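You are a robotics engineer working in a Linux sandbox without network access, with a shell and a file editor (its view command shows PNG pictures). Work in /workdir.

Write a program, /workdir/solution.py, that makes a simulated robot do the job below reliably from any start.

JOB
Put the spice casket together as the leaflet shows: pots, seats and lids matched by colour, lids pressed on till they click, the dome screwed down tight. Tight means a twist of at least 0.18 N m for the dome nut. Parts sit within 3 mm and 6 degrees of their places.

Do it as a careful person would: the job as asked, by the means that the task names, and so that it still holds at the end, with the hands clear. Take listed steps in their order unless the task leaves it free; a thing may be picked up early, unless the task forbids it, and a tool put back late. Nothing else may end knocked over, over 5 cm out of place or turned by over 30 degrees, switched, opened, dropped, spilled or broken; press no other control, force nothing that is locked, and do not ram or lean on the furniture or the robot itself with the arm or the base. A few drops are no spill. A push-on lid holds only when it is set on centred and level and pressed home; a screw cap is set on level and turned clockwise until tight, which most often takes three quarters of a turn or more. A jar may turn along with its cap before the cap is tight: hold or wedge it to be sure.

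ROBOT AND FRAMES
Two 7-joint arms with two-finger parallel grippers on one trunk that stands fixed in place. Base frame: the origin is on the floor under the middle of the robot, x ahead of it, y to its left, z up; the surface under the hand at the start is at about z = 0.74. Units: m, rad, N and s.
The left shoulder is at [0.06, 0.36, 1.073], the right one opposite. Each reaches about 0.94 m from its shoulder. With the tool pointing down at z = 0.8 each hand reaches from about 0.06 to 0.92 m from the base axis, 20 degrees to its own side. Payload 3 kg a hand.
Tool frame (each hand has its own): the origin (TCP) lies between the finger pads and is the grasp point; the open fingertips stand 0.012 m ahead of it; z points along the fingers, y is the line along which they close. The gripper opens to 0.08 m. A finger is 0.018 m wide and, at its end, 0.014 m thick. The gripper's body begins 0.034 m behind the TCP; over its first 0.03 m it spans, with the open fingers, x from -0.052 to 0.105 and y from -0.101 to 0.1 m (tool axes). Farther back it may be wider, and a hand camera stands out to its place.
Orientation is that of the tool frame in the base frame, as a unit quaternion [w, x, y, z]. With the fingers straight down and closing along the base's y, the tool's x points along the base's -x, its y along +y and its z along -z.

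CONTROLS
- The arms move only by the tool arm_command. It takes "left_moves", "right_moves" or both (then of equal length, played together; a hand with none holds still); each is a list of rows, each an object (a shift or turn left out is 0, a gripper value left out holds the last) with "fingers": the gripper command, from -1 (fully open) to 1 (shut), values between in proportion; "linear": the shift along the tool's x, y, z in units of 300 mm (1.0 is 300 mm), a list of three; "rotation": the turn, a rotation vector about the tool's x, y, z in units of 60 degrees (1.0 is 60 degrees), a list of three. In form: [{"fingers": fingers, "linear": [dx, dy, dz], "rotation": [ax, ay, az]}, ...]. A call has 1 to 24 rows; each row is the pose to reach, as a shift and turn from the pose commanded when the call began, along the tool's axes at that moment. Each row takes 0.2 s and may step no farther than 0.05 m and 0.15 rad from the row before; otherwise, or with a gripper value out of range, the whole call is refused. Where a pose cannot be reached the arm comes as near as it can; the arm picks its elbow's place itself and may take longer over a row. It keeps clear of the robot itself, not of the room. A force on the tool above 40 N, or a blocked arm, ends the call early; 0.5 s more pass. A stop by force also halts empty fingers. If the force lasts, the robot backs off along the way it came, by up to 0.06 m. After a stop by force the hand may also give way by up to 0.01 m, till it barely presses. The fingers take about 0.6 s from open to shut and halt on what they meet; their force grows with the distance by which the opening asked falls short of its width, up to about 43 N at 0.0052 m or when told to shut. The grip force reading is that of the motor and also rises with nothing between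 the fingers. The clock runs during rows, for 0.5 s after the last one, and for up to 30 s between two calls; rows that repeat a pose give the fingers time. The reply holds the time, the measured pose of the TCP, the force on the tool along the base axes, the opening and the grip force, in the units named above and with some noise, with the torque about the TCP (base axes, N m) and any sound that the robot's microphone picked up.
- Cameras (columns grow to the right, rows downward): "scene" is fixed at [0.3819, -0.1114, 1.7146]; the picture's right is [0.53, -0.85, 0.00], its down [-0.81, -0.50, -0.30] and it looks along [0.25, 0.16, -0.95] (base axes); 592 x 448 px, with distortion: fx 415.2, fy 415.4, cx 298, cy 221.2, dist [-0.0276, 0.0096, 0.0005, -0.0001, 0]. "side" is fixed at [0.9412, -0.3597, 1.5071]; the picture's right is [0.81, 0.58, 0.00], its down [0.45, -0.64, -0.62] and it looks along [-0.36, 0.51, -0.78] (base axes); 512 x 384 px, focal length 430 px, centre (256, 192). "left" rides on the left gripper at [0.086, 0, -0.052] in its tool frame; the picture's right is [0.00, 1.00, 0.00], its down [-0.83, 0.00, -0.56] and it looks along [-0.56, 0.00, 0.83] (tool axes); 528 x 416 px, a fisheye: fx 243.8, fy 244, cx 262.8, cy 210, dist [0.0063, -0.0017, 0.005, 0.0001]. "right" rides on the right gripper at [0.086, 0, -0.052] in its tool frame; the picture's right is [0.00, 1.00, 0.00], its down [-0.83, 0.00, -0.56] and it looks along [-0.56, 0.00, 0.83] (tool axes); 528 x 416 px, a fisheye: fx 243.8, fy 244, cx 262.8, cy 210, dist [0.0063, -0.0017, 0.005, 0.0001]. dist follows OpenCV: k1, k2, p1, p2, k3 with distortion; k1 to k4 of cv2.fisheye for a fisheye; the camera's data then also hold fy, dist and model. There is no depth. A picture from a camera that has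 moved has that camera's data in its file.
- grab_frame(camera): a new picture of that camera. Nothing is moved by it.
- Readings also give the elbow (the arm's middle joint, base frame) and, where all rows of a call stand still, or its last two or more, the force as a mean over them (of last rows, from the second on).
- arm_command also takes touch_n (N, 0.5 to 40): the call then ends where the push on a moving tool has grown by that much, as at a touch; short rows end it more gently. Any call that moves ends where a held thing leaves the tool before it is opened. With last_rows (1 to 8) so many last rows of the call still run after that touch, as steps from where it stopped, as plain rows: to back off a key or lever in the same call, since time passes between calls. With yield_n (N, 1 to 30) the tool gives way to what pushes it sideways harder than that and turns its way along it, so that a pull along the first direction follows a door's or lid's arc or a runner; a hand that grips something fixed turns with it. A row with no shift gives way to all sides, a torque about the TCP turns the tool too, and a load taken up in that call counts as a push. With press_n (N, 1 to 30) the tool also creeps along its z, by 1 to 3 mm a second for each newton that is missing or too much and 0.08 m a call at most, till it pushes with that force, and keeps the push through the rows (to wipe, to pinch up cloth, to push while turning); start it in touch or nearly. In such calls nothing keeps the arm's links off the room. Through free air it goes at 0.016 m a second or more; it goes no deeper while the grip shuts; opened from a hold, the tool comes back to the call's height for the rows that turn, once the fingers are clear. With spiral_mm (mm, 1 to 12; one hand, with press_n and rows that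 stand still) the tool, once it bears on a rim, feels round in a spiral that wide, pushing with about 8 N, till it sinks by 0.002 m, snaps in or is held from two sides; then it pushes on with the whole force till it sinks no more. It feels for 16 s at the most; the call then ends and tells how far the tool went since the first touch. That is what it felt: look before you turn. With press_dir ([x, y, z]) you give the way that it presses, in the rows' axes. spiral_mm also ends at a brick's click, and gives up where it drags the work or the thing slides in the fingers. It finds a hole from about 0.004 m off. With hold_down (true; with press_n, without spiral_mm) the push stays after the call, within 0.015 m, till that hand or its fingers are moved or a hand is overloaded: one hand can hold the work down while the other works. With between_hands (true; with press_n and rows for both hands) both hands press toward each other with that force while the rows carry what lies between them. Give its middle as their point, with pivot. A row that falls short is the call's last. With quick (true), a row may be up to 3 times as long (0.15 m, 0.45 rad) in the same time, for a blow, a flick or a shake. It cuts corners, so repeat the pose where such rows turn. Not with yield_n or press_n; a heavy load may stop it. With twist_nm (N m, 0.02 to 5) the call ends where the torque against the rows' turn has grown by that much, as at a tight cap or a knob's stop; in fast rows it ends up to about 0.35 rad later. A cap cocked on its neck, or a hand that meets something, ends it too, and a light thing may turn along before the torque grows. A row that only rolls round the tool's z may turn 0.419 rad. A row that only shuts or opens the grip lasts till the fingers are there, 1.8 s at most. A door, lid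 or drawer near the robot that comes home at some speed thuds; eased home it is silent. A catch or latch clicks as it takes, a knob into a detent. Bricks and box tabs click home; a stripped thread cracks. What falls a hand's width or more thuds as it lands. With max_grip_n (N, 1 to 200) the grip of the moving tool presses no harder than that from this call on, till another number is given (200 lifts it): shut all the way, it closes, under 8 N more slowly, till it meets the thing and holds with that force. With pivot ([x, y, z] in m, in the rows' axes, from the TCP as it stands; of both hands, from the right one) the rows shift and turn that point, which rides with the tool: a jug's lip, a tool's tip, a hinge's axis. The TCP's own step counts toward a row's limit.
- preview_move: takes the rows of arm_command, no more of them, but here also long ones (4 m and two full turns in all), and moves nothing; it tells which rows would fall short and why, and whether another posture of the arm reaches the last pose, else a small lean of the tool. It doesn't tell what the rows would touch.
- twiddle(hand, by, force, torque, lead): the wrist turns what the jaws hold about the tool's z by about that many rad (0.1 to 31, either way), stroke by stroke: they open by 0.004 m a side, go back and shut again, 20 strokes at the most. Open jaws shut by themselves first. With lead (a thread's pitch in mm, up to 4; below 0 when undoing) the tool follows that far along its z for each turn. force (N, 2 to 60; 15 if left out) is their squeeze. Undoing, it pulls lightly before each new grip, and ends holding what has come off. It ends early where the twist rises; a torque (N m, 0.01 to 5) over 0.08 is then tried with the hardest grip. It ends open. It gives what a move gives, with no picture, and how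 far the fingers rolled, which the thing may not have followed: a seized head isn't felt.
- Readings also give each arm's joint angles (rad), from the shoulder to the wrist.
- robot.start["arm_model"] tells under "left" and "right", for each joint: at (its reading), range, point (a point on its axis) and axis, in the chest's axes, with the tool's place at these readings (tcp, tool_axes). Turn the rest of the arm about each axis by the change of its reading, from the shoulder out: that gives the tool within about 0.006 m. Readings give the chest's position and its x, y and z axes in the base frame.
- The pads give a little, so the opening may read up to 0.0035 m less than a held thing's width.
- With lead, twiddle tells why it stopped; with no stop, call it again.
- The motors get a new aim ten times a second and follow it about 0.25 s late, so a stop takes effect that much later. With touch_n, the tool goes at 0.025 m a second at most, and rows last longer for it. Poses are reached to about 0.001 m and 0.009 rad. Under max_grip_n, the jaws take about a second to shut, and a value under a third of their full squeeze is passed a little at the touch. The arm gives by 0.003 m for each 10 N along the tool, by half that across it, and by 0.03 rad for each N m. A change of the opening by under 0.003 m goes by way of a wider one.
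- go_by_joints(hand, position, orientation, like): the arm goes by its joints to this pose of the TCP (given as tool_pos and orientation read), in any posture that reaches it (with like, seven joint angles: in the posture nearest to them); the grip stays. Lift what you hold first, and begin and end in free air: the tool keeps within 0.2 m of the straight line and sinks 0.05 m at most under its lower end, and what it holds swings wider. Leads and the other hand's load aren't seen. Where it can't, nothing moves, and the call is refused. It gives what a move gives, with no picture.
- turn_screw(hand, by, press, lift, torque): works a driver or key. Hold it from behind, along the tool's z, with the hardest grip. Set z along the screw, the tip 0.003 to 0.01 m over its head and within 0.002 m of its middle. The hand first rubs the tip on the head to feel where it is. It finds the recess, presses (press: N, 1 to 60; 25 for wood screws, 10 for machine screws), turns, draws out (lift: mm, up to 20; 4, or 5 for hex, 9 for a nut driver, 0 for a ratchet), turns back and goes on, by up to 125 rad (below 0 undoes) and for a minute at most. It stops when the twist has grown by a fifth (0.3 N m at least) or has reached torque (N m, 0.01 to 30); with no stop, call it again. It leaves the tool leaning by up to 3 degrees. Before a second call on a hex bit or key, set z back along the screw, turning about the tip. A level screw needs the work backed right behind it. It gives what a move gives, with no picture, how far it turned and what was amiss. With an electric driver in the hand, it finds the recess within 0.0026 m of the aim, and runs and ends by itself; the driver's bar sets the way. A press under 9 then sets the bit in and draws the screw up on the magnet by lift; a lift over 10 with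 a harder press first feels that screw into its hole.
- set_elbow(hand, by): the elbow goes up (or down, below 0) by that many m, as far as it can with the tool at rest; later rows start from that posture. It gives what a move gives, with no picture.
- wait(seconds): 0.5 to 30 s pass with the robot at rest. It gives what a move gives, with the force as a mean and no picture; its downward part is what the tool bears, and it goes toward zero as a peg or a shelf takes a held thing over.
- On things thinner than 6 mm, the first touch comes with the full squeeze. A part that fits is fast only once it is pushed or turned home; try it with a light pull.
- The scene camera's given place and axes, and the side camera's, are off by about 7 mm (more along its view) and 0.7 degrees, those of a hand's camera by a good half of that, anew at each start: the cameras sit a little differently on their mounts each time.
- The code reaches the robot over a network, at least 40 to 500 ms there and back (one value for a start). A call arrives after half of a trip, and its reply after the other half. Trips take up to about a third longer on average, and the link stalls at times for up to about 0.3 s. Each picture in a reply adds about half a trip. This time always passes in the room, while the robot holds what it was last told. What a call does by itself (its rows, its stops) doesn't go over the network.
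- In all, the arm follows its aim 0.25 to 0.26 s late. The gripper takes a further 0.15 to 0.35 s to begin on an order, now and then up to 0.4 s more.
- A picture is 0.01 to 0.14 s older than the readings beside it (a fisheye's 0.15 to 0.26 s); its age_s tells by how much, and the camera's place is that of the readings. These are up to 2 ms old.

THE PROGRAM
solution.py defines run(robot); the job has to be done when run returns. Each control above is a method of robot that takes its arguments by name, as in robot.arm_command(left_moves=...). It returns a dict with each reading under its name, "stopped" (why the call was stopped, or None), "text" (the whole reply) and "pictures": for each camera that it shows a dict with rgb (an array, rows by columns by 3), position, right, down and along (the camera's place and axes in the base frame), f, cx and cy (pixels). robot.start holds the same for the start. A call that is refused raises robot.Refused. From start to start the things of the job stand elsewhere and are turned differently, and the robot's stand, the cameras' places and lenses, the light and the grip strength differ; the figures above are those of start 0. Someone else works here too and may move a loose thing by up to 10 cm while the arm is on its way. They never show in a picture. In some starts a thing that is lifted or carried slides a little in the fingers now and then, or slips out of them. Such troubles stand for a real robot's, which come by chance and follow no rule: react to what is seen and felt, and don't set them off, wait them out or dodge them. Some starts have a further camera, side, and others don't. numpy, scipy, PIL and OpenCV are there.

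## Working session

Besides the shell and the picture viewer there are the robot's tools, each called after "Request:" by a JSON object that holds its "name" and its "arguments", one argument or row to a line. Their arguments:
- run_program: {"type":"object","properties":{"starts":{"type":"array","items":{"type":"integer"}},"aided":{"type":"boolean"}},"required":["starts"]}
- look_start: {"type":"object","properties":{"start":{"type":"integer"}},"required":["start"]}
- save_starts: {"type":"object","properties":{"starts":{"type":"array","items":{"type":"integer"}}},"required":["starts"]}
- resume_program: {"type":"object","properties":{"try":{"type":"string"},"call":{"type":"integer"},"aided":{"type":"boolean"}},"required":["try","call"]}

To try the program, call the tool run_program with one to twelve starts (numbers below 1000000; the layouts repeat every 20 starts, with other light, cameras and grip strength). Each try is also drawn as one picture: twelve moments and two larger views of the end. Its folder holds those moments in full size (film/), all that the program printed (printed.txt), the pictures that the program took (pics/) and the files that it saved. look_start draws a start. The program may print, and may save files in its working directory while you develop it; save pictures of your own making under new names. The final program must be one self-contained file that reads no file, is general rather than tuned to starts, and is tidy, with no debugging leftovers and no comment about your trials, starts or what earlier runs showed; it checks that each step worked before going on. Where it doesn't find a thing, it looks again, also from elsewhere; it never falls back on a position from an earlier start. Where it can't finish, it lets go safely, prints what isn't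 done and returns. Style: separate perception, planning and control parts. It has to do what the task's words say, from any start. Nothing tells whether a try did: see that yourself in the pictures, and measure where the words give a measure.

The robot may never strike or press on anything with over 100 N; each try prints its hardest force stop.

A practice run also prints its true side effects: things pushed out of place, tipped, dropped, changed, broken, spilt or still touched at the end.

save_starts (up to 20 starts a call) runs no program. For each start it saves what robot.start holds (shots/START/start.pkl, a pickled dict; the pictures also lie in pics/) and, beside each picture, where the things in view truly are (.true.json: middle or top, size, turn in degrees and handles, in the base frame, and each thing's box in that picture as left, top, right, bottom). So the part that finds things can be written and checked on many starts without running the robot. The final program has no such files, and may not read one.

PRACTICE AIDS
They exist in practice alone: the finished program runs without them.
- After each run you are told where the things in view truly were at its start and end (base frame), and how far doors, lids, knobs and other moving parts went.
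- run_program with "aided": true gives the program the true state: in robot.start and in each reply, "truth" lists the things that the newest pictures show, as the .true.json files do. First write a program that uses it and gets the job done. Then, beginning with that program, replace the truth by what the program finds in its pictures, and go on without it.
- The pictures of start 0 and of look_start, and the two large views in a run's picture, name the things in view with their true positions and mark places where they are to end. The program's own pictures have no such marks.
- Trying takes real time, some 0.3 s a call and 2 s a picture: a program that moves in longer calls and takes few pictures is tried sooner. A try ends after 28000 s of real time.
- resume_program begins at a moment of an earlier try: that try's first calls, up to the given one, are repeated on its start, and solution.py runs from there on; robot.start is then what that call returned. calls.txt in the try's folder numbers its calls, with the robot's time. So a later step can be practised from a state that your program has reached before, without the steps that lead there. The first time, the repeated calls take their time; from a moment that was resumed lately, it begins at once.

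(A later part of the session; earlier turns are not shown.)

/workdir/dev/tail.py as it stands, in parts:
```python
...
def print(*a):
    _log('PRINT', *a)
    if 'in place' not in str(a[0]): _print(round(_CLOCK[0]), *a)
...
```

View /workdir/v/ends026.png

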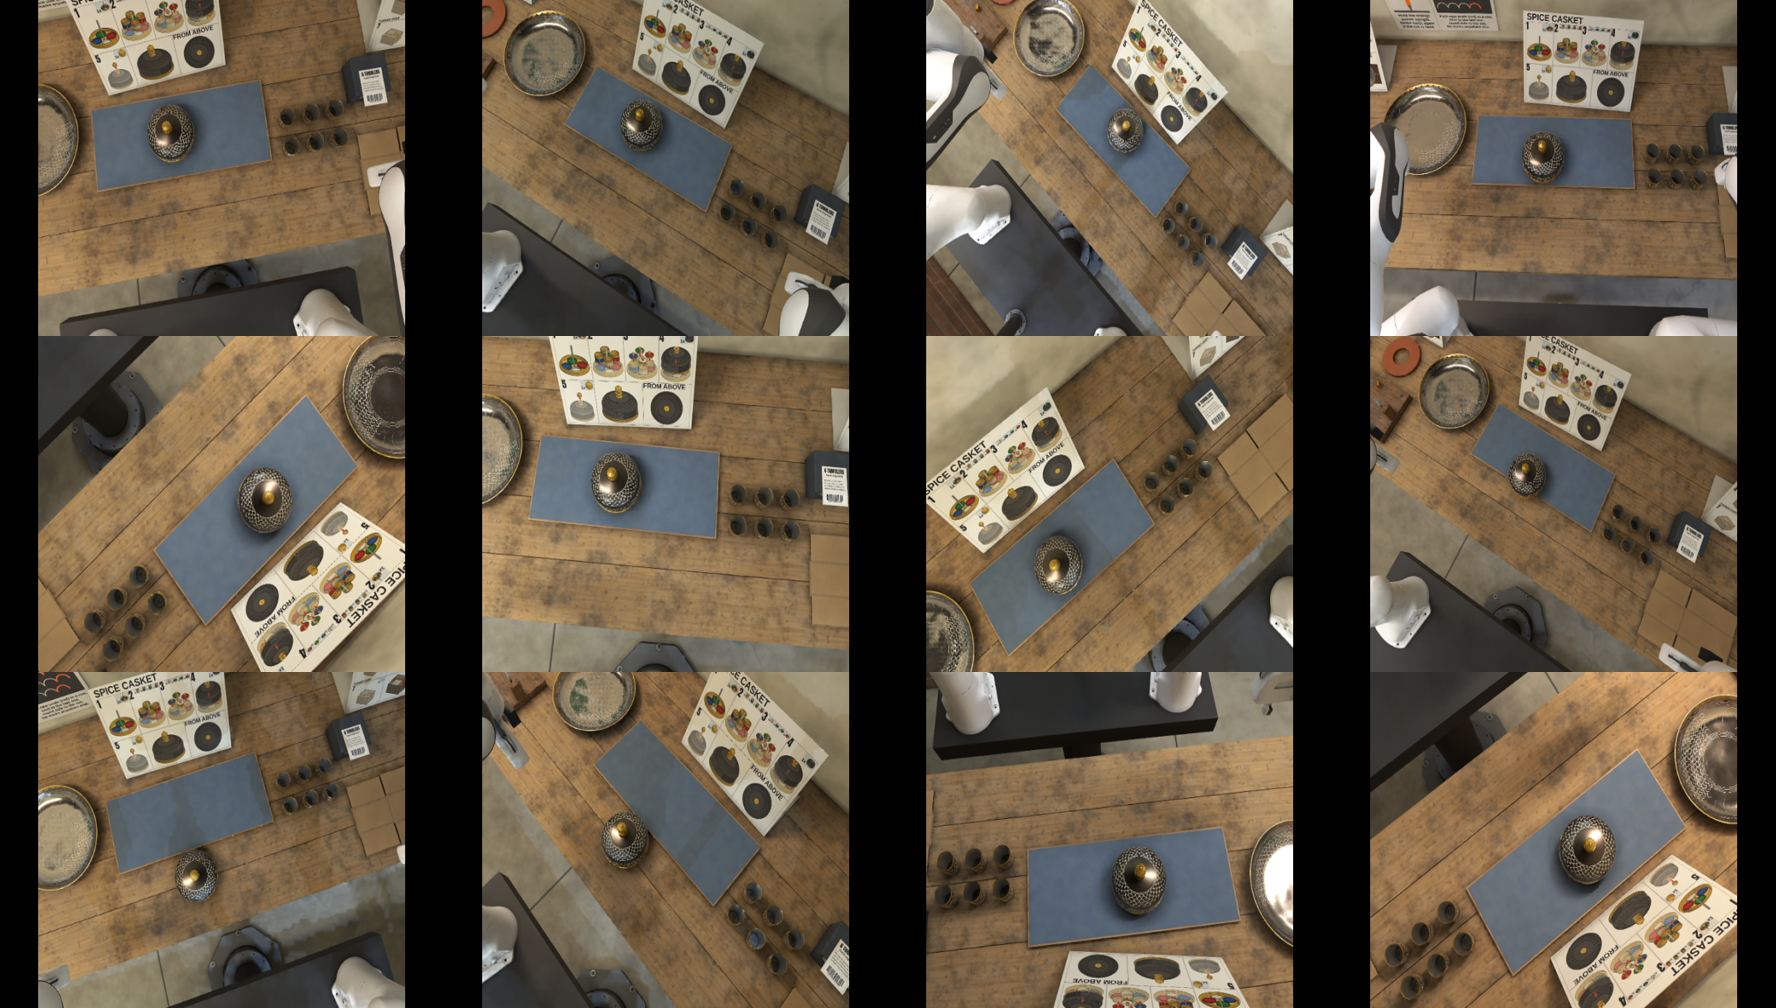

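Request:
{"name": "run_program", "arguments": {
  "starts": [135,136,137,138,139,140,141,142,143,144,145,146]
}}

```text
start 135: the program ran to its end; ended at 807 s after 356 calls; force stops 0; side effects: none; picture: runs/027_start135/film.png
truly, at the start (base frame, m): casket dish middle [0.62, 0.205, 0.807], turned -90.0 degrees; red spice pot middle [0.7, 0.07, 0.771], turned -90.0 degrees; green spice pot middle [0.556, -0.099, 0.771], turned 26.0 degrees; blue spice pot middle [0.472, 0.104, 0.759], turned 149.0 degrees; white spice pot middle [0.7, -0.006, 0.771], turned -90.0 degrees; engraved dome middle [0.62, 0.392, 0.796], turned -90.0 degrees; red pot lid middle [0.446, -0.038, 0.751], turned 82.0 degrees; green pot lid middle [0.603, 0.066, 0.763], turned -150.0 degrees; blue pot lid middle [0.7, -0.082, 0.763], turned -90.0 degrees; white pot lid middle [0.612, -0.01, 0.763], turned 20.0 degrees; dome nut middle [0.663, -0.179, 0.755], turned 74.0 degrees; tumbler middle [0.606, -0.182, 0.769], turned -90.0 degrees; tumbler middle [0.525, -0.182, 0.769], turned -90.0 degrees; tumbler middle [0.606, -0.263, 0.769], turned -90.0 degrees; tumbler middle [0.525, -0.263, 0.769], turned -90.0 degrees; tumbler middle [0.606, -0.344, 0.769], turned -90.0 degrees
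truly, at the end (base frame, m): casket dish middle [0.621, 0.205, 0.807], turned -90.0 degrees; red spice pot middle [0.65, 0.177, 0.776], turned -142.0 degrees; green spice pot middle [0.649, 0.232, 0.776], turned 154.0 degrees; blue spice pot middle [0.593, 0.232, 0.776], turned -68.0 degrees; white spice pot middle [0.593, 0.176, 0.776], turned 60.0 degrees; engraved dome middle [0.621, 0.204, 0.807], turned -90.0 degrees; red pot lid middle [0.65, 0.177, 0.801], turned -180.0 degrees; green pot lid middle [0.649, 0.232, 0.801], turned -149.0 degrees; blue pot lid middle [0.593, 0.232, 0.801], turned -75.0 degrees; white pot lid middle [0.593, 0.176, 0.801], turned 20.0 degrees; dome nut middle [0.621, 0.205, 0.867], turned 56.0 degrees; brown carton left wall middle [0.415, -0.49, 0.748], turned to 2.0 degrees (shut 90.0, open 0.0); brown carton left bottom flap middle [0.338, -0.49, 0.748], turned to 0.0 degrees (shut 90.0, open 0.0); brown carton middle [0.415, -0.52, 0.742], turned -90.0 degrees; brown carton left top flap middle [0.493, -0.49, 0.748], turned to 0.0 degrees (shut 90.0, open 0.0); brown carton front bottom flap middle [0.334, -0.52, 0.742], turned to 0.0 degrees (shut 90.0, open 0.0)
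truly, parts that move: brown carton left wall turns from 90 (shut) to 0 (open) degrees: 2 at the start, 2 to 2 on the way, 2 at the end; brown carton left bottom flap turns from 90 (shut) to 0 (open) degrees: 0 at the start, 0 to 0 on the way, 0 at the end; brown carton left top flap turns from 90 (shut) to 0 (open) degrees: 0 at the start, 0 to 0 on the way, 0 at the end; brown carton front bottom flap turns from 90 (shut) to 0 (open) degrees: 0 at the start, 0 to 0 on the way, 0 at the end
white pot: in place
green pot: in place
red pot: in place
blue pot: in place
red lid: in place
green lid: in place
white lid: in place
blue lid: in place
dome: in place
nut: in place
the casket is assembled

start 136: the program ran to its end; ended at 839 s after 431 calls; force stops 0; side effects: none; picture: runs/027_start136/film.png
truly, at the start (base frame, m): casket dish middle [0.72, 0.105, 0.807], turned -90.0 degrees; red spice pot middle [0.8, -0.03, 0.771], turned -90.0 degrees; green spice pot middle [0.621, -0.21, 0.771], turned 0.0 degrees; blue spice pot middle [0.555, 0.042, 0.759], turned -45.0 degrees; white spice pot middle [0.8, -0.106, 0.771], turned -90.0 degrees; engraved dome middle [0.72, 0.292, 0.796], turned -90.0 degrees; red pot lid middle [0.631, -0.079, 0.763], turned -59.0 degrees; green pot lid middle [0.72, -0.03, 0.763], turned -90.0 degrees; blue pot lid middle [0.8, -0.182, 0.763], turned -90.0 degrees; white pot lid middle [0.72, -0.106, 0.763], turned -90.0 degrees; dome nut middle [0.858, -0.245, 0.755], turned -164.0 degrees; tumbler middle [0.625, -0.282, 0.769], turned -90.0 degrees; tumbler middle [0.625, -0.363, 0.769], turned -90.0 degrees; tumbler middle [0.625, -0.444, 0.769], turned -90.0 degrees; tumbler middle [0.706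, -0.282, 0.769], turned -90.0 degrees; blue work board middle [0.72, 0.08, 0.746], turned -90.0 degrees
truly, at the end (base frame, m): casket dish middle [0.72, 0.104, 0.807], turned -90.0 degrees; red spice pot middle [0.748, 0.075, 0.776], turned 76.0 degrees; green spice pot middle [0.749, 0.132, 0.776], turned -64.0 degrees; blue spice pot middle [0.691, 0.132, 0.776], turned 111.0 degrees; white spice pot middle [0.692, 0.076, 0.776], turned -91.0 degrees; engraved dome middle [0.721, 0.104, 0.807], turned -30.0 degrees; red pot lid middle [0.748, 0.075, 0.801], turned -84.0 degrees; green pot lid middle [0.749, 0.132, 0.801], turned -62.0 degrees; blue pot lid middle [0.691, 0.132, 0.801], turned -49.0 degrees; white pot lid middle [0.692, 0.076, 0.801], turned -90.0 degrees; dome nut middle [0.72, 0.104, 0.867], turned 121.0 degrees; brown carton left bottom flap middle [0.438, -0.59, 0.748], turned to 0.0 degrees (shut 90.0, open 0.0); brown carton front bottom flap middle [0.434, -0.62, 0.742], turned to 0.0 degrees (shut 90.0, open 0.0); brown carton left wall middle [0.515, -0.59, 0.748], turned to 2.0 degrees (shut 90.0, open 0.0); brown carton middle [0.515, -0.62, 0.742], turned -90.0 degrees; tumbler middle [0.625, -0.444, 0.769], turned -90.0 degrees
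truly, parts that move: brown carton left bottom flap turns from 90 (shut) to 0 (open) degrees: 0 at the start, 0 to 0 on the way, 0 at the end; brown carton front bottom flap turns from 90 (shut) to 0 (open) degrees: 0 at the start, 0 to 0 on the way, 0 at the end; brown carton left wall turns from 90 (shut) to 0 (open) degrees: 2 at the start, 2 to 2 on the way, 2 at the end
white pot: in place
green pot: in place
blue pot: in place
trouble: the left arm was stopped: stopped in row 8 (left hand): the held thing left the tool; the commanded pose is now the measured one
red pot: in place
red lid: in place
trouble: the fingers did not close on the green lid
green lid: in place
white lid: in place
blue lid: in place
dome: in place
nut: in place
the casket is assembled

start 137: the program ran to its end; ended at 800 s after 412 calls; force stops 0; side effects: none; picture: runs/027_start137/film.png
truly, at the start (base frame, m): casket dish middle [0.546, 0.163, 0.807], turned -88.0 degrees; red spice pot middle [0.692, 0.049, 0.771], turned -156.0 degrees; green spice pot middle [0.45, -0.083, 0.759], turned 101.0 degrees; blue spice pot middle [0.484, 0.041, 0.766], turned 68.0 degrees; white spice pot middle [0.7, -0.056, 0.771], turned -90.0 degrees; engraved dome middle [0.62, 0.342, 0.796], turned -90.0 degrees; red pot lid middle [0.516, -0.06, 0.763], turned 2.0 degrees; green pot lid middle [0.605, 0.005, 0.763], turned -78.0 degrees; blue pot lid middle [0.696, -0.164, 0.763], turned -107.0 degrees; white pot lid middle [0.62, -0.056, 0.763], turned -90.0 degrees; dome nut middle [0.483, -0.172, 0.755], turned -60.0 degrees; tumbler middle [0.525, -0.232, 0.769], turned -90.0 degrees; tumbler middle [0.525, -0.313, 0.769], turned -90.0 degrees; tumbler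 middle [0.606, -0.232, 0.769], turned -90.0 degrees; tumbler middle [0.525, -0.394, 0.769], turned -90.0 degrees; tumbler middle [0.606, -0.313, 0.769], turned -90.0 degrees
truly, at the end (base frame, m): casket dish middle [0.545, 0.163, 0.807], turned -88.0 degrees; red spice pot middle [0.574, 0.135, 0.776], turned -161.0 degrees; green spice pot middle [0.572, 0.191, 0.776], turned -167.0 degrees; blue spice pot middle [0.515, 0.19, 0.776], turned -171.0 degrees; white spice pot middle [0.518, 0.133, 0.776], turned 106.0 degrees; engraved dome middle [0.546, 0.162, 0.807], turned -88.0 degrees; red pot lid middle [0.574, 0.135, 0.801], turned -123.0 degrees; green pot lid middle [0.572, 0.191, 0.801], turned -75.0 degrees; blue pot lid middle [0.515, 0.19, 0.801], turned 22.0 degrees; white pot lid middle [0.518, 0.133, 0.801], turned 47.0 degrees; dome nut middle [0.545, 0.163, 0.867], turned -78.0 degrees; brown carton left wall middle [0.415, -0.54, 0.748], turned to 2.0 degrees (shut 90.0, open 0.0); brown carton left bottom flap middle [0.338, -0.54, 0.748], turned to 0.0 degrees (shut 90.0, open 0.0); brown carton middle [0.415, -0.57, 0.742], turned -90.0 degrees; brown carton left top flap middle [0.493, -0.54, 0.748], turned to 0.0 degrees (shut 90.0, open 0.0); brown carton front bottom flap middle [0.334, -0.57, 0.742], turned to 0.0 degrees (shut 90.0, open 0.0)
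truly, parts that move: brown carton left wall turns from 90 (shut) to 0 (open) degrees: 2 at the start, 2 to 2 on the way, 2 at the end; brown carton left bottom flap turns from 90 (shut) to 0 (open) degrees: 0 at the start, 0 to 0 on the way, 0 at the end; brown carton left top flap turns from 90 (shut) to 0 (open) degrees: 0 at the start, 0 to 0 on the way, 0 at the end; brown carton front bottom flap turns from 90 (shut) to 0 (open) degrees: 0 at the start, 0 to 0 on the way, 0 at the end
white pot: in place
trouble: the right arm was stopped: stopped in row 13 (right hand): the held thing left the tool; the commanded pose is now the measured one
red pot: in place
green pot: in place
blue pot: in place
white lid: in place
green lid: in place
red lid: in place
blue lid: in place
dome: in place
nut: in place
the casket is assembled

start 138: the program ran to its end; ended at 773 s after 374 calls; force stops 0; side effects: none; picture: runs/027_start138/film.png
truly, at the start (base frame, m): casket dish middle [0.618, 0.235, 0.807], turned -1.0 degrees; red spice pot middle [0.7, 0.12, 0.771], turned -90.0 degrees; green spice pot middle [0.477, -0.063, 0.765], turned -118.0 degrees; blue spice pot middle [0.51, 0.115, 0.771], turned -85.0 degrees; white spice pot middle [0.7, 0.044, 0.771], turned -90.0 degrees; engraved dome middle [0.62, 0.442, 0.796], turned -90.0 degrees; red pot lid middle [0.54, 0.044, 0.763], turned -90.0 degrees; green pot lid middle [0.62, 0.12, 0.763], turned -90.0 degrees; blue pot lid middle [0.751, -0.04, 0.759], turned -56.0 degrees; white pot lid middle [0.62, 0.044, 0.763], turned -90.0 degrees; dome nut middle [0.448, 0.093, 0.755], turned -178.0 degrees; tumbler middle [0.606, -0.213, 0.769], turned -90.0 degrees; tumbler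 middle [0.606, -0.132, 0.769], turned -90.0 degrees; tumbler middle [0.606, -0.294, 0.769], turned -90.0 degrees; tumbler middle [0.525, -0.213, 0.769], turned -90.0 degrees; tumbler middle [0.525, -0.132, 0.769], turned -90.0 degrees
truly, at the end (base frame, m): casket dish middle [0.618, 0.235, 0.807], turned -1.0 degrees; red spice pot middle [0.647, 0.263, 0.776], turned -31.0 degrees; green spice pot middle [0.591, 0.263, 0.776], turned 22.0 degrees; blue spice pot middle [0.59, 0.207, 0.776], turned 147.0 degrees; white spice pot middle [0.646, 0.207, 0.776], turned -167.0 degrees; engraved dome middle [0.619, 0.234, 0.807], turned -91.0 degrees; red pot lid middle [0.647, 0.263, 0.801], turned -68.0 degrees; green pot lid middle [0.591, 0.263, 0.801], turned 142.0 degrees; blue pot lid middle [0.59, 0.207, 0.801], turned -22.0 degrees; white pot lid middle [0.646, 0.207, 0.801], turned 7.0 degrees; dome nut middle [0.618, 0.235, 0.867], turned 170.0 degrees; brown carton left wall middle [0.415, -0.44, 0.748], turned to 2.0 degrees (shut 90.0, open 0.0); brown carton middle [0.415, -0.47, 0.742], turned -90.0 degrees; brown carton left bottom flap middle [0.338, -0.44, 0.748], turned to 0.0 degrees (shut 90.0, open 0.0); brown carton front bottom flap middle [0.334, -0.47, 0.742], turned to 0.0 degrees (shut 90.0, open 0.0); brown carton back wall middle [0.415, -0.61, 0.751], turned to 178.0 degrees (shut 90.0, open 0.0)
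truly, parts that move: brown carton left wall turns from 90 (shut) to 0 (open) degrees: 2 at the start, 2 to 2 on the way, 2 at the end; brown carton left bottom flap turns from 90 (shut) to 0 (open) degrees: 0 at the start, 0 to 0 on the way, 0 at the end; brown carton front bottom flap turns from 90 (shut) to 0 (open) degrees: 0 at the start, 0 to 0 on the way, 0 at the end; brown carton back wall turns from 90 (shut) to 0 (open) degrees: 178 at the start, 178 to 178 on the way, 178 at the end; brown carton left top flap turns from 90 (shut) to 0 (open) degrees: 0 at the start, 0 to 0 on the way, 0 at the end
blue pot: in place
white pot: in place
red pot: in place
green pot: in place
red lid: in place
trouble: the hand met something beside the white lid
white lid: in place
green lid: in place
blue lid: in place
dome: in place
nut: in place
the casket is assembled

start 139: the program ran to its end; ended at 730 s after 353 calls; force stops 0; side effects: none; picture: runs/027_start139/film.png
truly, at the start (base frame, m): casket dish middle [0.67, 0.155, 0.807], turned -90.0 degrees; red spice pot middle [0.75, 0.02, 0.771], turned -90.0 degrees; green spice pot middle [0.498, -0.132, 0.759], turned -20.0 degrees; blue spice pot middle [0.517, 0.037, 0.759], turned -142.0 degrees; white spice pot middle [0.769, -0.06, 0.771], turned 164.0 degrees; engraved dome middle [0.67, 0.342, 0.796], turned -90.0 degrees; red pot lid middle [0.573, -0.067, 0.763], turned -40.0 degrees; green pot lid middle [0.67, 0.02, 0.763], turned -90.0 degrees; blue pot lid middle [0.746, -0.181, 0.759], turned -20.0 degrees; white pot lid middle [0.686, -0.044, 0.763], turned 164.0 degrees; dome nut middle [0.588, -0.131, 0.767], turned 53.0 degrees; tumbler middle [0.575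, -0.232, 0.769], turned -90.0 degrees; tumbler middle [0.575, -0.313, 0.769], turned -90.0 degrees; tumbler middle [0.656, -0.232, 0.769], turned -90.0 degrees; tumbler middle [0.656, -0.313, 0.769], turned -90.0 degrees; blue work board middle [0.67, 0.13, 0.746], turned -90.0 degrees
truly, at the end (base frame, m): casket dish middle [0.67, 0.155, 0.807], turned -90.0 degrees; red spice pot middle [0.699, 0.127, 0.776], turned 74.0 degrees; green spice pot middle [0.698, 0.183, 0.776], turned -162.0 degrees; blue spice pot middle [0.641, 0.184, 0.776], turned 1.0 degrees; white spice pot middle [0.642, 0.127, 0.776], turned -151.0 degrees; engraved dome middle [0.671, 0.155, 0.807], turned -67.0 degrees; red pot lid middle [0.699, 0.127, 0.801], turned -32.0 degrees; green pot lid middle [0.698, 0.183, 0.801], turned 0.0 degrees; blue pot lid middle [0.641, 0.184, 0.801], turned 90.0 degrees; white pot lid middle [0.642, 0.127, 0.801], turned 44.0 degrees; dome nut middle [0.67, 0.155, 0.867], turned 38.0 degrees; brown carton left bottom flap middle [0.388, -0.54, 0.748], turned to 0.0 degrees (shut 90.0, open 0.0); brown carton left wall middle [0.465, -0.54, 0.748], turned to 2.0 degrees (shut 90.0, open 0.0); brown carton front bottom flap middle [0.384, -0.57, 0.742], turned to 0.0 degrees (shut 90.0, open 0.0); brown carton middle [0.465, -0.57, 0.742], turned -90.0 degrees; brown carton left top flap middle [0.542, -0.54, 0.748], turned to 0.0 degrees (shut 90.0, open 0.0)
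truly, parts that move: brown carton left bottom flap turns from 90 (shut) to 0 (open) degrees: 0 at the start, 0 to 0 on the way, 0 at the end; brown carton left wall turns from 90 (shut) to 0 (open) degrees: 2 at the start, 2 to 2 on the way, 2 at the end; brown carton front bottom flap turns from 90 (shut) to 0 (open) degrees: 0 at the start, 0 to 0 on the way, 0 at the end; brown carton left top flap turns from 90 (shut) to 0 (open) degrees: 0 at the start, 0 to 0 on the way, 0 at the end
white pot: in place
green pot: in place
red pot: in place
blue pot: in place
green lid: in place
white lid: in place
red lid: in place
blue lid: in place
dome: in place
nut: in place
the casket is assembled

start 140: the program ran to its end; ended at 813 s after 388 calls; force stops 0; side effects: none; picture: runs/027_start140/film.png
truly, at the start (base frame, m): casket dish middle [0.682, 0.192, 0.807], turned -90.0 degrees; red spice pot middle [0.762, 0.057, 0.771], turned -90.0 degrees; green spice pot middle [0.533, -0.064, 0.759], turned -45.0 degrees; blue spice pot middle [0.538, 0.097, 0.759], turned -157.0 degrees; white spice pot middle [0.762, -0.019, 0.771], turned -90.0 degrees; engraved dome middle [0.683, 0.379, 0.796], turned -90.0 degrees; red pot lid middle [0.602, -0.019, 0.763], turned -90.0 degrees; green pot lid middle [0.682, 0.057, 0.763], turned -90.0 degrees; blue pot lid middle [0.787, -0.124, 0.763], turned 96.0 degrees; white pot lid middle [0.682, -0.019, 0.763], turned -90.0 degrees; dome nut middle [0.713, -0.18, 0.755], turned -70.0 degrees; tumbler middle [0.575, -0.182, 0.769], turned -90.0 degrees; tumbler middle [0.575, -0.263, 0.769], turned -90.0 degrees; tumbler middle [0.656, -0.182, 0.769], turned -90.0 degrees; tumbler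 middle [0.656, -0.263, 0.769], turned -90.0 degrees; tumbler middle [0.575, -0.344, 0.769], turned -90.0 degrees
truly, at the end (base frame, m): casket dish middle [0.683, 0.192, 0.807], turned -90.0 degrees; red spice pot middle [0.71, 0.164, 0.776], turned -31.0 degrees; green spice pot middle [0.71, 0.22, 0.776], turned -156.0 degrees; blue spice pot middle [0.654, 0.22, 0.776], turned -15.0 degrees; white spice pot middle [0.654, 0.164, 0.776], turned -54.0 degrees; engraved dome middle [0.684, 0.192, 0.807], turned -60.0 degrees; red pot lid middle [0.71, 0.164, 0.801], turned -113.0 degrees; green pot lid middle [0.71, 0.22, 0.801], turned -91.0 degrees; blue pot lid middle [0.654, 0.22, 0.801], turned 102.0 degrees; white pot lid middle [0.654, 0.164, 0.801], turned -80.0 degrees; dome nut middle [0.683, 0.192, 0.867], turned -68.0 degrees; brown carton left bottom flap middle [0.388, -0.49, 0.748], turned to 0.0 degrees (shut 90.0, open 0.0); brown carton left wall middle [0.465, -0.49, 0.748], turned to 2.0 degrees (shut 90.0, open 0.0); brown carton front bottom flap middle [0.384, -0.52, 0.742], turned to 0.0 degrees (shut 90.0, open 0.0); brown carton middle [0.465, -0.52, 0.742], turned -90.0 degrees; brown carton left top flap middle [0.543, -0.49, 0.748], turned to 0.0 degrees (shut 90.0, open 0.0)
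truly, parts that move: brown carton left bottom flap turns from 90 (shut) to 0 (open) degrees: 0 at the start, 0 to 0 on the way, 0 at the end; brown carton left wall turns from 90 (shut) to 0 (open) degrees: 2 at the start, 2 to 2 on the way, 2 at the end; brown carton front bottom flap turns from 90 (shut) to 0 (open) degrees: 0 at the start, 0 to 0 on the way, 0 at the end; brown carton left top flap turns from 90 (shut) to 0 (open) degrees: 0 at the start, 0 to 0 on the way, 0 at the end
trouble: the left arm was stopped: stopped in row 8 (left hand): the held thing left the tool; the commanded pose is now the measured one
green pot: in place
red pot: in place
white pot: in place
blue pot: in place
red lid: in place
green lid: in place
white lid: in place
blue lid: in place
dome: in place
nut: in place
the casket is assembled

start 141: the program ran to its end; ended at 805 s after 373 calls; force stops 0; side effects: none; picture: runs/027_start141/film.png
truly, at the start (base frame, m): casket dish middle [0.617, 0.094, 0.807], turned -89.0 degrees; red spice pot middle [0.711, -0.028, 0.771], turned 73.0 degrees; green spice pot middle [0.469, -0.197, 0.759], turned 146.0 degrees; blue spice pot middle [0.485, -0.005, 0.766], turned 159.0 degrees; white spice pot middle [0.7, -0.116, 0.771], turned -89.0 degrees; engraved dome middle [0.615, 0.281, 0.796], turned -89.0 degrees; red pot lid middle [0.541, -0.177, 0.763], turned 93.0 degrees; green pot lid middle [0.622, -0.057, 0.763], turned 172.0 degrees; blue pot lid middle [0.701, -0.192, 0.763], turned -89.0 degrees; white pot lid middle [0.604, -0.131, 0.763], turned -166.0 degrees; dome nut middle [0.509, -0.104, 0.767], turned -18.0 degrees; tumbler middle [0.525, -0.282, 0.769], turned -90.0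 degrees; tumbler middle [0.606, -0.282, 0.769], turned -90.0 degrees; tumbler middle [0.525, -0.363, 0.769], turned -90.0 degrees; tumbler middle [0.606, -0.363, 0.769], turned -90.0 degrees; tumbler middle [0.525, -0.444, 0.769], turned -90.0 degrees
truly, at the end (base frame, m): casket dish middle [0.618, 0.093, 0.807], turned -90.0 degrees; red spice pot middle [0.646, 0.065, 0.776], turned -151.0 degrees; green spice pot middle [0.646, 0.121, 0.776], turned 25.0 degrees; blue spice pot middle [0.589, 0.121, 0.776], turned -5.0 degrees; white spice pot middle [0.59, 0.065, 0.776], turned 89.0 degrees; engraved dome middle [0.618, 0.092, 0.807], turned -90.0 degrees; red pot lid middle [0.646, 0.065, 0.801], turned 116.0 degrees; green pot lid middle [0.646, 0.121, 0.801], turned 171.0 degrees; blue pot lid middle [0.589, 0.121, 0.801], turned 30.0 degrees; white pot lid middle [0.59, 0.065, 0.801], turned 59.0 degrees; dome nut middle [0.618, 0.093, 0.867], turned -31.0 degrees; tumbler middle [0.525, -0.444, 0.769], turned -90.0 degrees; brown carton left wall middle [0.415, -0.59, 0.748], turned to 2.0 degrees (shut 90.0, open 0.0); brown carton left bottom flap middle [0.338, -0.59, 0.748], turned to 0.0 degrees (shut 90.0, open 0.0); brown carton left top flap middle [0.493, -0.59, 0.748], turned to 0.0 degrees (shut 90.0, open 0.0); brown carton middle [0.415, -0.62, 0.742], turned -90.0 degrees
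truly, parts that move: brown carton left wall turns from 90 (shut) to 0 (open) degrees: 2 at the start, 2 to 2 on the way, 2 at the end; brown carton left bottom flap turns from 90 (shut) to 0 (open) degrees: 0 at the start, 0 to 0 on the way, 0 at the end; brown carton left top flap turns from 90 (shut) to 0 (open) degrees: 0 at the start, 0 to 0 on the way, 0 at the end
trouble: the right arm was stopped: stopped in row 12 (right hand): the held thing left the tool; the commanded pose is now the measured one
white pot: in place
green pot: in place
red pot: in place
blue pot: in place
white lid: in place
red lid: in place
blue lid: in place
green lid: in place
dome: in place
nut: in place
the casket is assembled

start 142: the program ran to its end; ended at 723 s after 395 calls; force stops 0; side effects: none; picture: runs/027_start142/film.png
truly, at the start (base frame, m): casket dish middle [0.586, 0.242, 0.807], turned -3.0 degrees; red spice pot middle [0.737, 0.162, 0.771], turned 140.0 degrees; green spice pot middle [0.57, -0.034, 0.771], turned -113.0 degrees; blue spice pot middle [0.508, 0.105, 0.759], turned 139.0 degrees; white spice pot middle [0.77, 0.033, 0.771], turned -147.0 degrees; engraved dome middle [0.67, 0.442, 0.796], turned -90.0 degrees; red pot lid middle [0.497, 0.035, 0.751], turned 178.0 degrees; green pot lid middle [0.67, 0.12, 0.763], turned -90.0 degrees; blue pot lid middle [0.713, -0.033, 0.763], turned -88.0 degrees; white pot lid middle [0.67, 0.044, 0.763], turned -90.0 degrees; dome nut middle [0.756, -0.097, 0.755], turned -71.0 degrees; tumbler middle [0.575, -0.213, 0.769], turned -90.0 degrees; tumbler middle [0.575, -0.294, 0.769], turned -90.0 degrees; tumbler middle [0.575, -0.132, 0.769], turned -90.0 degrees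; tumbler middle [0.656, -0.213, 0.769], turned -90.0 degrees; tumbler middle [0.656, -0.294, 0.769], turned -90.0 degrees
truly, at the end (base frame, m): casket dish middle [0.586, 0.242, 0.807], turned -3.0 degrees; red spice pot middle [0.615, 0.269, 0.776], turned 144.0 degrees; green spice pot middle [0.559, 0.271, 0.776], turned -117.0 degrees; blue spice pot middle [0.555, 0.215, 0.776], turned -44.0 degrees; white spice pot middle [0.613, 0.213, 0.776], turned -10.0 degrees; engraved dome middle [0.585, 0.241, 0.807], turned -93.0 degrees; red pot lid middle [0.615, 0.269, 0.801], turned -163.0 degrees; green pot lid middle [0.559, 0.271, 0.801], turned -83.0 degrees; blue pot lid middle [0.555, 0.215, 0.801], turned -128.0 degrees; white pot lid middle [0.613, 0.213, 0.801], turned 20.0 degrees; dome nut middle [0.586, 0.242, 0.867], turned -88.0 degrees; brown carton left bottom flap middle [0.388, -0.44, 0.748], turned to 0.0 degrees (shut 90.0, open 0.0); brown carton front bottom flap middle [0.384, -0.47, 0.742], turned to 0.0 degrees (shut 90.0, open 0.0); brown carton left wall middle [0.465, -0.44, 0.748], turned to 2.0 degrees (shut 90.0, open 0.0); brown carton middle [0.465, -0.47, 0.742], turned -90.0 degrees; brown carton back bottom flap middle [0.384, -0.61, 0.751], turned to 0.0 degrees (shut 90.0, open 0.0)
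truly, parts that move: brown carton left bottom flap turns from 90 (shut) to 0 (open) degrees: 0 at the start, 0 to 0 on the way, 0 at the end; brown carton front bottom flap turns from 90 (shut) to 0 (open) degrees: 0 at the start, 0 to 0 on the way, 0 at the end; brown carton left wall turns from 90 (shut) to 0 (open) degrees: 2 at the start, 2 to 2 on the way, 2 at the end; brown carton back bottom flap turns from 90 (shut) to 0 (open) degrees: 0 at the start, 0 to 0 on the way, 0 at the end
blue pot: in place
red pot: in place
white pot: in place
trouble: the green pot cannot be put in with this grip
green pot: in place
red lid: in place
white lid: in place
green lid: in place
blue lid: in place
dome: in place
nut: in place
the casket is assembled

start 143: the program ran to its end; ended at 719 s after 349 calls; force stops 0; side effects: none; picture: runs/027_start143/film.png
truly, at the start (base frame, m): casket dish middle [0.62, 0.055, 0.807], turned -90.0 degrees; red spice pot middle [0.72, -0.083, 0.771], turned 13.0 degrees; green spice pot middle [0.474, -0.236, 0.759], turned 104.0 degrees; blue spice pot middle [0.461, -0.131, 0.759], turned -96.0 degrees; white spice pot middle [0.7, -0.156, 0.771], turned -90.0 degrees; engraved dome middle [0.62, 0.242, 0.796], turned -90.0 degrees; red pot lid middle [0.596, -0.216, 0.763], turned 89.0 degrees; green pot lid middle [0.62, -0.08, 0.763], turned -90.0 degrees; blue pot lid middle [0.677, -0.264, 0.763], turned -4.0 degrees; white pot lid middle [0.62, -0.156, 0.763], turned -90.0 degrees; dome nut middle [0.769, -0.215, 0.755], turned 85.0 degrees; tumbler middle [0.525, -0.413, 0.769], turned -90.0 degrees; tumbler middle [0.525, -0.494, 0.769], turned -90.0 degrees; tumbler middle [0.606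, -0.413, 0.769], turned -90.0 degrees; tumbler middle [0.525, -0.332, 0.769], turned -90.0 degrees; tumbler middle [0.606, -0.494, 0.769], turned -90.0 degrees
truly, at the end (base frame, m): casket dish middle [0.621, 0.055, 0.807], turned -90.0 degrees; red spice pot middle [0.65, 0.026, 0.776], turned -55.0 degrees; green spice pot middle [0.648, 0.083, 0.776], turned -32.0 degrees; blue spice pot middle [0.593, 0.083, 0.776], turned 30.0 degrees; white spice pot middle [0.593, 0.027, 0.776], turned -38.0 degrees; engraved dome middle [0.621, 0.055, 0.807], turned -90.0 degrees; red pot lid middle [0.65, 0.026, 0.801], turned 105.0 degrees; green pot lid middle [0.648, 0.083, 0.801], turned -90.0 degrees; blue pot lid middle [0.593, 0.083, 0.801], turned 124.0 degrees; white pot lid middle [0.593, 0.027, 0.801], turned 113.0 degrees; dome nut middle [0.621, 0.055, 0.867], turned 72.0 degrees; tumbler middle [0.525, -0.494, 0.769], turned -90.0 degrees; tumbler middle [0.525, -0.413, 0.769], turned -90.0 degrees; brown carton left wall middle [0.415, -0.64, 0.748], turned to 2.0 degrees (shut 90.0, open 0.0); brown carton left bottom flap middle [0.338, -0.64, 0.748], turned to 0.0 degrees (shut 90.0, open 0.0); brown carton left top flap middle [0.493, -0.64, 0.748], turned to 0.0 degrees (shut 90.0, open 0.0)
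truly, parts that move: brown carton left wall turns from 90 (shut) to 0 (open) degrees: 2 at the start, 2 to 2 on the way, 2 at the end; brown carton left bottom flap turns from 90 (shut) to 0 (open) degrees: 0 at the start, 0 to 0 on the way, 0 at the end; brown carton left top flap turns from 90 (shut) to 0 (open) degrees: 0 at the start, 0 to 0 on the way, 0 at the end
blue pot: in place
red pot: in place
white pot: in place
green pot: in place
green lid: in place
white lid: in place
red lid: in place
blue lid: in place
dome: in place
nut: in place
the casket is assembled

start 144: the program ran to its end; ended at 685 s after 346 calls; force stops 0; side effects: none; picture: runs/027_start144/film.png
truly, at the start (base frame, m): casket dish middle [0.62, 0.105, 0.807], turned -90.0 degrees; red spice pot middle [0.7, -0.03, 0.771], turned -90.0 degrees; green spice pot middle [0.502, -0.212, 0.771], turned 15.0 degrees; blue spice pot middle [0.477, 0.055, 0.764], turned -96.0 degrees; white spice pot middle [0.7, -0.106, 0.771], turned -90.0 degrees; engraved dome middle [0.62, 0.292, 0.796], turned -90.0 degrees; red pot lid middle [0.508, -0.107, 0.763], turned 18.0 degrees; green pot lid middle [0.546, -0.02, 0.763], turned -109.0 degrees; blue pot lid middle [0.73, -0.172, 0.763], turned 30.0 degrees; white pot lid middle [0.62, -0.106, 0.763], turned -90.0 degrees; dome nut middle [0.661, -0.242, 0.755], turned -79.0 degrees; tumbler middle [0.525, -0.363, 0.769], turned -90.0 degrees; tumbler middle [0.525, -0.444, 0.769], turned -90.0 degrees; tumbler middle [0.525, -0.282, 0.769], turned -90.0 degrees; tumbler middle [0.606, -0.363, 0.769], turned -90.0 degrees; tumbler middle [0.606, -0.444, 0.769], turned -90.0 degrees
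truly, at the end (base frame, m): casket dish middle [0.62, 0.105, 0.807], turned -90.0 degrees; red spice pot middle [0.649, 0.077, 0.776], turned -158.0 degrees; green spice pot middle [0.648, 0.133, 0.776], turned -90.0 degrees; blue spice pot middle [0.591, 0.134, 0.776], turned 24.0 degrees; white spice pot middle [0.592, 0.078, 0.776], turned 150.0 degrees; engraved dome middle [0.621, 0.106, 0.807], turned -90.0 degrees; red pot lid middle [0.649, 0.077, 0.801], turned 63.0 degrees; green pot lid middle [0.648, 0.133, 0.801], turned -109.0 degrees; blue pot lid middle [0.591, 0.134, 0.801], turned 150.0 degrees; white pot lid middle [0.592, 0.078, 0.801], turned -90.0 degrees; dome nut middle [0.62, 0.105, 0.867], turned -101.0 degrees; tumbler middle [0.525, -0.444, 0.769], turned -90.0 degrees; brown carton left wall middle [0.415, -0.59, 0.748], turned to 2.0 degrees (shut 90.0, open 0.0); brown carton left bottom flap middle [0.338, -0.59, 0.748], turned to 0.0 degrees (shut 90.0, open 0.0); brown carton left top flap middle [0.493, -0.59, 0.748], turned to 0.0 degrees (shut 90.0, open 0.0); brown carton middle [0.415, -0.62, 0.742], turned -90.0 degrees
truly, parts that move: brown carton left wall turns from 90 (shut) to 0 (open) degrees: 2 at the start, 2 to 2 on the way, 2 at the end; brown carton left bottom flap turns from 90 (shut) to 0 (open) degrees: 0 at the start, 0 to 0 on the way, 0 at the end; brown carton left top flap turns from 90 (shut) to 0 (open) degrees: 0 at the start, 0 to 0 on the way, 0 at the end; brown carton front bottom flap turns from 90 (shut) to 0 (open) degrees: 0 at the start, 0 to 0 on the way, 0 at the end
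blue pot: in place
red pot: in place
white pot: in place
green pot: in place
green lid: in place
white lid: in place
red lid: in place
blue lid: in place
dome: in place
nut: in place
the casket is assembled

start 145: the program ran to its end; ended at 771 s after 361 calls; force stops 0; side effects: none; picture: runs/027_start145/film.png
truly, at the start (base frame, m): casket dish middle [0.621, 0.142, 0.807], turned -89.0 degrees; red spice pot middle [0.704, 0.009, 0.771], turned -89.0 degrees; green spice pot middle [0.444, -0.1, 0.759], turned 151.0 degrees; blue spice pot middle [0.493, 0.007, 0.767], turned 30.0 degrees; white spice pot middle [0.716, -0.087, 0.771], turned 76.0 degrees; engraved dome middle [0.617, 0.329, 0.796], turned -89.0 degrees; red pot lid middle [0.517, -0.066, 0.763], turned -179.0 degrees; green pot lid middle [0.624, 0.007, 0.763], turned -89.0 degrees; blue pot lid middle [0.644, -0.137, 0.763], turned 58.0 degrees; white pot lid middle [0.626, -0.068, 0.763], turned -89.0 degrees; dome nut middle [0.786, -0.124, 0.755], turned -115.0 degrees; tumbler middle [0.525, -0.232, 0.769], turned -90.0 degrees; tumbler middle [0.606, -0.232, 0.769], turned -90.0 degrees; tumbler middle [0.525, -0.313, 0.769], turned -90.0 degrees; tumbler middle [0.606, -0.313, 0.769], turned -90.0 degrees; tumbler middle [0.525, -0.394, 0.769], turned -90.0 degrees
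truly, at the end (base frame, m): casket dish middle [0.61, 0.166, 0.807], turned -91.0 degrees; red spice pot middle [0.636, 0.137, 0.776], turned -158.0 degrees; green spice pot middle [0.638, 0.194, 0.776], turned 0.0 degrees; blue spice pot middle [0.582, 0.195, 0.776], turned 128.0 degrees; white spice pot middle [0.58, 0.138, 0.776], turned -121.0 degrees; engraved dome middle [0.609, 0.165, 0.807], turned -89.0 degrees; red pot lid middle [0.636, 0.137, 0.801], turned 45.0 degrees; green pot lid middle [0.638, 0.194, 0.801], turned 23.0 degrees; blue pot lid middle [0.582, 0.195, 0.801], turned 92.0 degrees; white pot lid middle [0.58, 0.138, 0.801], turned 135.0 degrees; dome nut middle [0.61, 0.166, 0.867], turned -143.0 degrees; brown carton left wall middle [0.415, -0.54, 0.748], turned to 2.0 degrees (shut 90.0, open 0.0); brown carton left bottom flap middle [0.338, -0.54, 0.748], turned to 0.0 degrees (shut 90.0, open 0.0); brown carton middle [0.415, -0.57, 0.742], turned -90.0 degrees; brown carton left top flap middle [0.492, -0.54, 0.748], turned to 0.0 degrees (shut 90.0, open 0.0); brown carton front bottom flap middle [0.334, -0.57, 0.742], turned to 0.0 degrees (shut 90.0, open 0.0)
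truly, parts that move: brown carton left wall turns from 90 (shut) to 0 (open) degrees: 2 at the start, 2 to 2 on the way, 2 at the end; brown carton left bottom flap turns from 90 (shut) to 0 (open) degrees: 0 at the start, 0 to 0 on the way, 0 at the end; brown carton left top flap turns from 90 (shut) to 0 (open) degrees: 0 at the start, 0 to 0 on the way, 0 at the end; brown carton front bottom flap turns from 90 (shut) to 0 (open) degrees: 0 at the start, 0 to 0 on the way, 0 at the end
white pot: in place
green pot: in place
red pot: in place
blue pot: in place
white lid: in place
blue lid: in place
red lid: in place
green lid: in place
dome: in place
nut: in place
trouble: the right arm fell short
the casket is assembled

start 146: the program ran to its end; ended at 738 s after 374 calls; force stops 0; side effects: none; picture: runs/027_start146/film.png
truly, at the start (base frame, m): casket dish middle [0.671, 0.055, 0.807], turned 178.0 degrees; red spice pot middle [0.669, -0.082, 0.771], turned 88.0 degrees; green spice pot middle [0.489, -0.251, 0.767], turned -53.0 degrees; blue spice pot middle [0.478, -0.009, 0.765], turned -29.0 degrees; white spice pot middle [0.7, -0.156, 0.771], turned -90.0 degrees; engraved dome middle [0.62, 0.242, 0.796], turned -90.0 degrees; red pot lid middle [0.474, -0.145, 0.751], turned -99.0 degrees; green pot lid middle [0.56, -0.085, 0.763], turned 178.0 degrees; blue pot lid middle [0.669, -0.24, 0.763], turned -149.0 degrees; white pot lid middle [0.563, -0.159, 0.763], turned 162.0 degrees; dome nut middle [0.443, -0.072, 0.755], turned -29.0 degrees; blue work board middle [0.62, 0.03, 0.746], turned -90.0 degrees; tumbler middle [0.525, -0.413, 0.769], turned -90.0 degrees; tumbler middle [0.525, -0.332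, 0.769], turned -90.0 degrees; tumbler middle [0.606, -0.413, 0.769], turned -90.0 degrees; tumbler middle [0.525, -0.494, 0.769], turned -90.0 degrees
truly, at the end (base frame, m): casket dish middle [0.65, 0.057, 0.807], turned 173.0 degrees; red spice pot middle [0.619, 0.032, 0.776], turned -35.0 degrees; green spice pot middle [0.675, 0.025, 0.776], turned -101.0 degrees; blue spice pot middle [0.681, 0.081, 0.776], turned -14.0 degrees; white spice pot middle [0.626, 0.088, 0.776], turned 22.0 degrees; engraved dome middle [0.65, 0.057, 0.807], turned -89.0 degrees; red pot lid middle [0.619, 0.032, 0.801], turned 142.0 degrees; green pot lid middle [0.675, 0.025, 0.801], turned -69.0 degrees; blue pot lid middle [0.681, 0.081, 0.801], turned -120.0 degrees; white pot lid middle [0.626, 0.088, 0.801], turned -47.0 degrees; dome nut middle [0.65, 0.057, 0.867], turned -46.0 degrees; tumbler middle [0.525, -0.494, 0.769], turned -90.0 degrees; tumbler middle [0.525, -0.413, 0.769], turned -90.0 degrees; brown carton left wall middle [0.415, -0.64, 0.748], turned to 2.0 degrees (shut 90.0, open 0.0); brown carton left bottom flap middle [0.338, -0.64, 0.748], turned to 0.0 degrees (shut 90.0, open 0.0); brown carton left top flap middle [0.492, -0.64, 0.748], turned to 0.0 degrees (shut 90.0, open 0.0)
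truly, parts that move: brown carton left wall turns from 90 (shut) to 0 (open) degrees: 2 at the start, 2 to 2 on the way, 2 at the end; brown carton left bottom flap turns from 90 (shut) to 0 (open) degrees: 0 at the start, 0 to 0 on the way, 0 at the end; brown carton left top flap turns from 90 (shut) to 0 (open) degrees: 0 at the start, 0 to 0 on the way, 0 at the end
red pot: in place
white pot: in place
blue pot: in place
green pot: in place
red lid: in place
green lid: in place
white lid: in place
blue lid: in place
dome: in place
nut: in place
the casket is assembled
```

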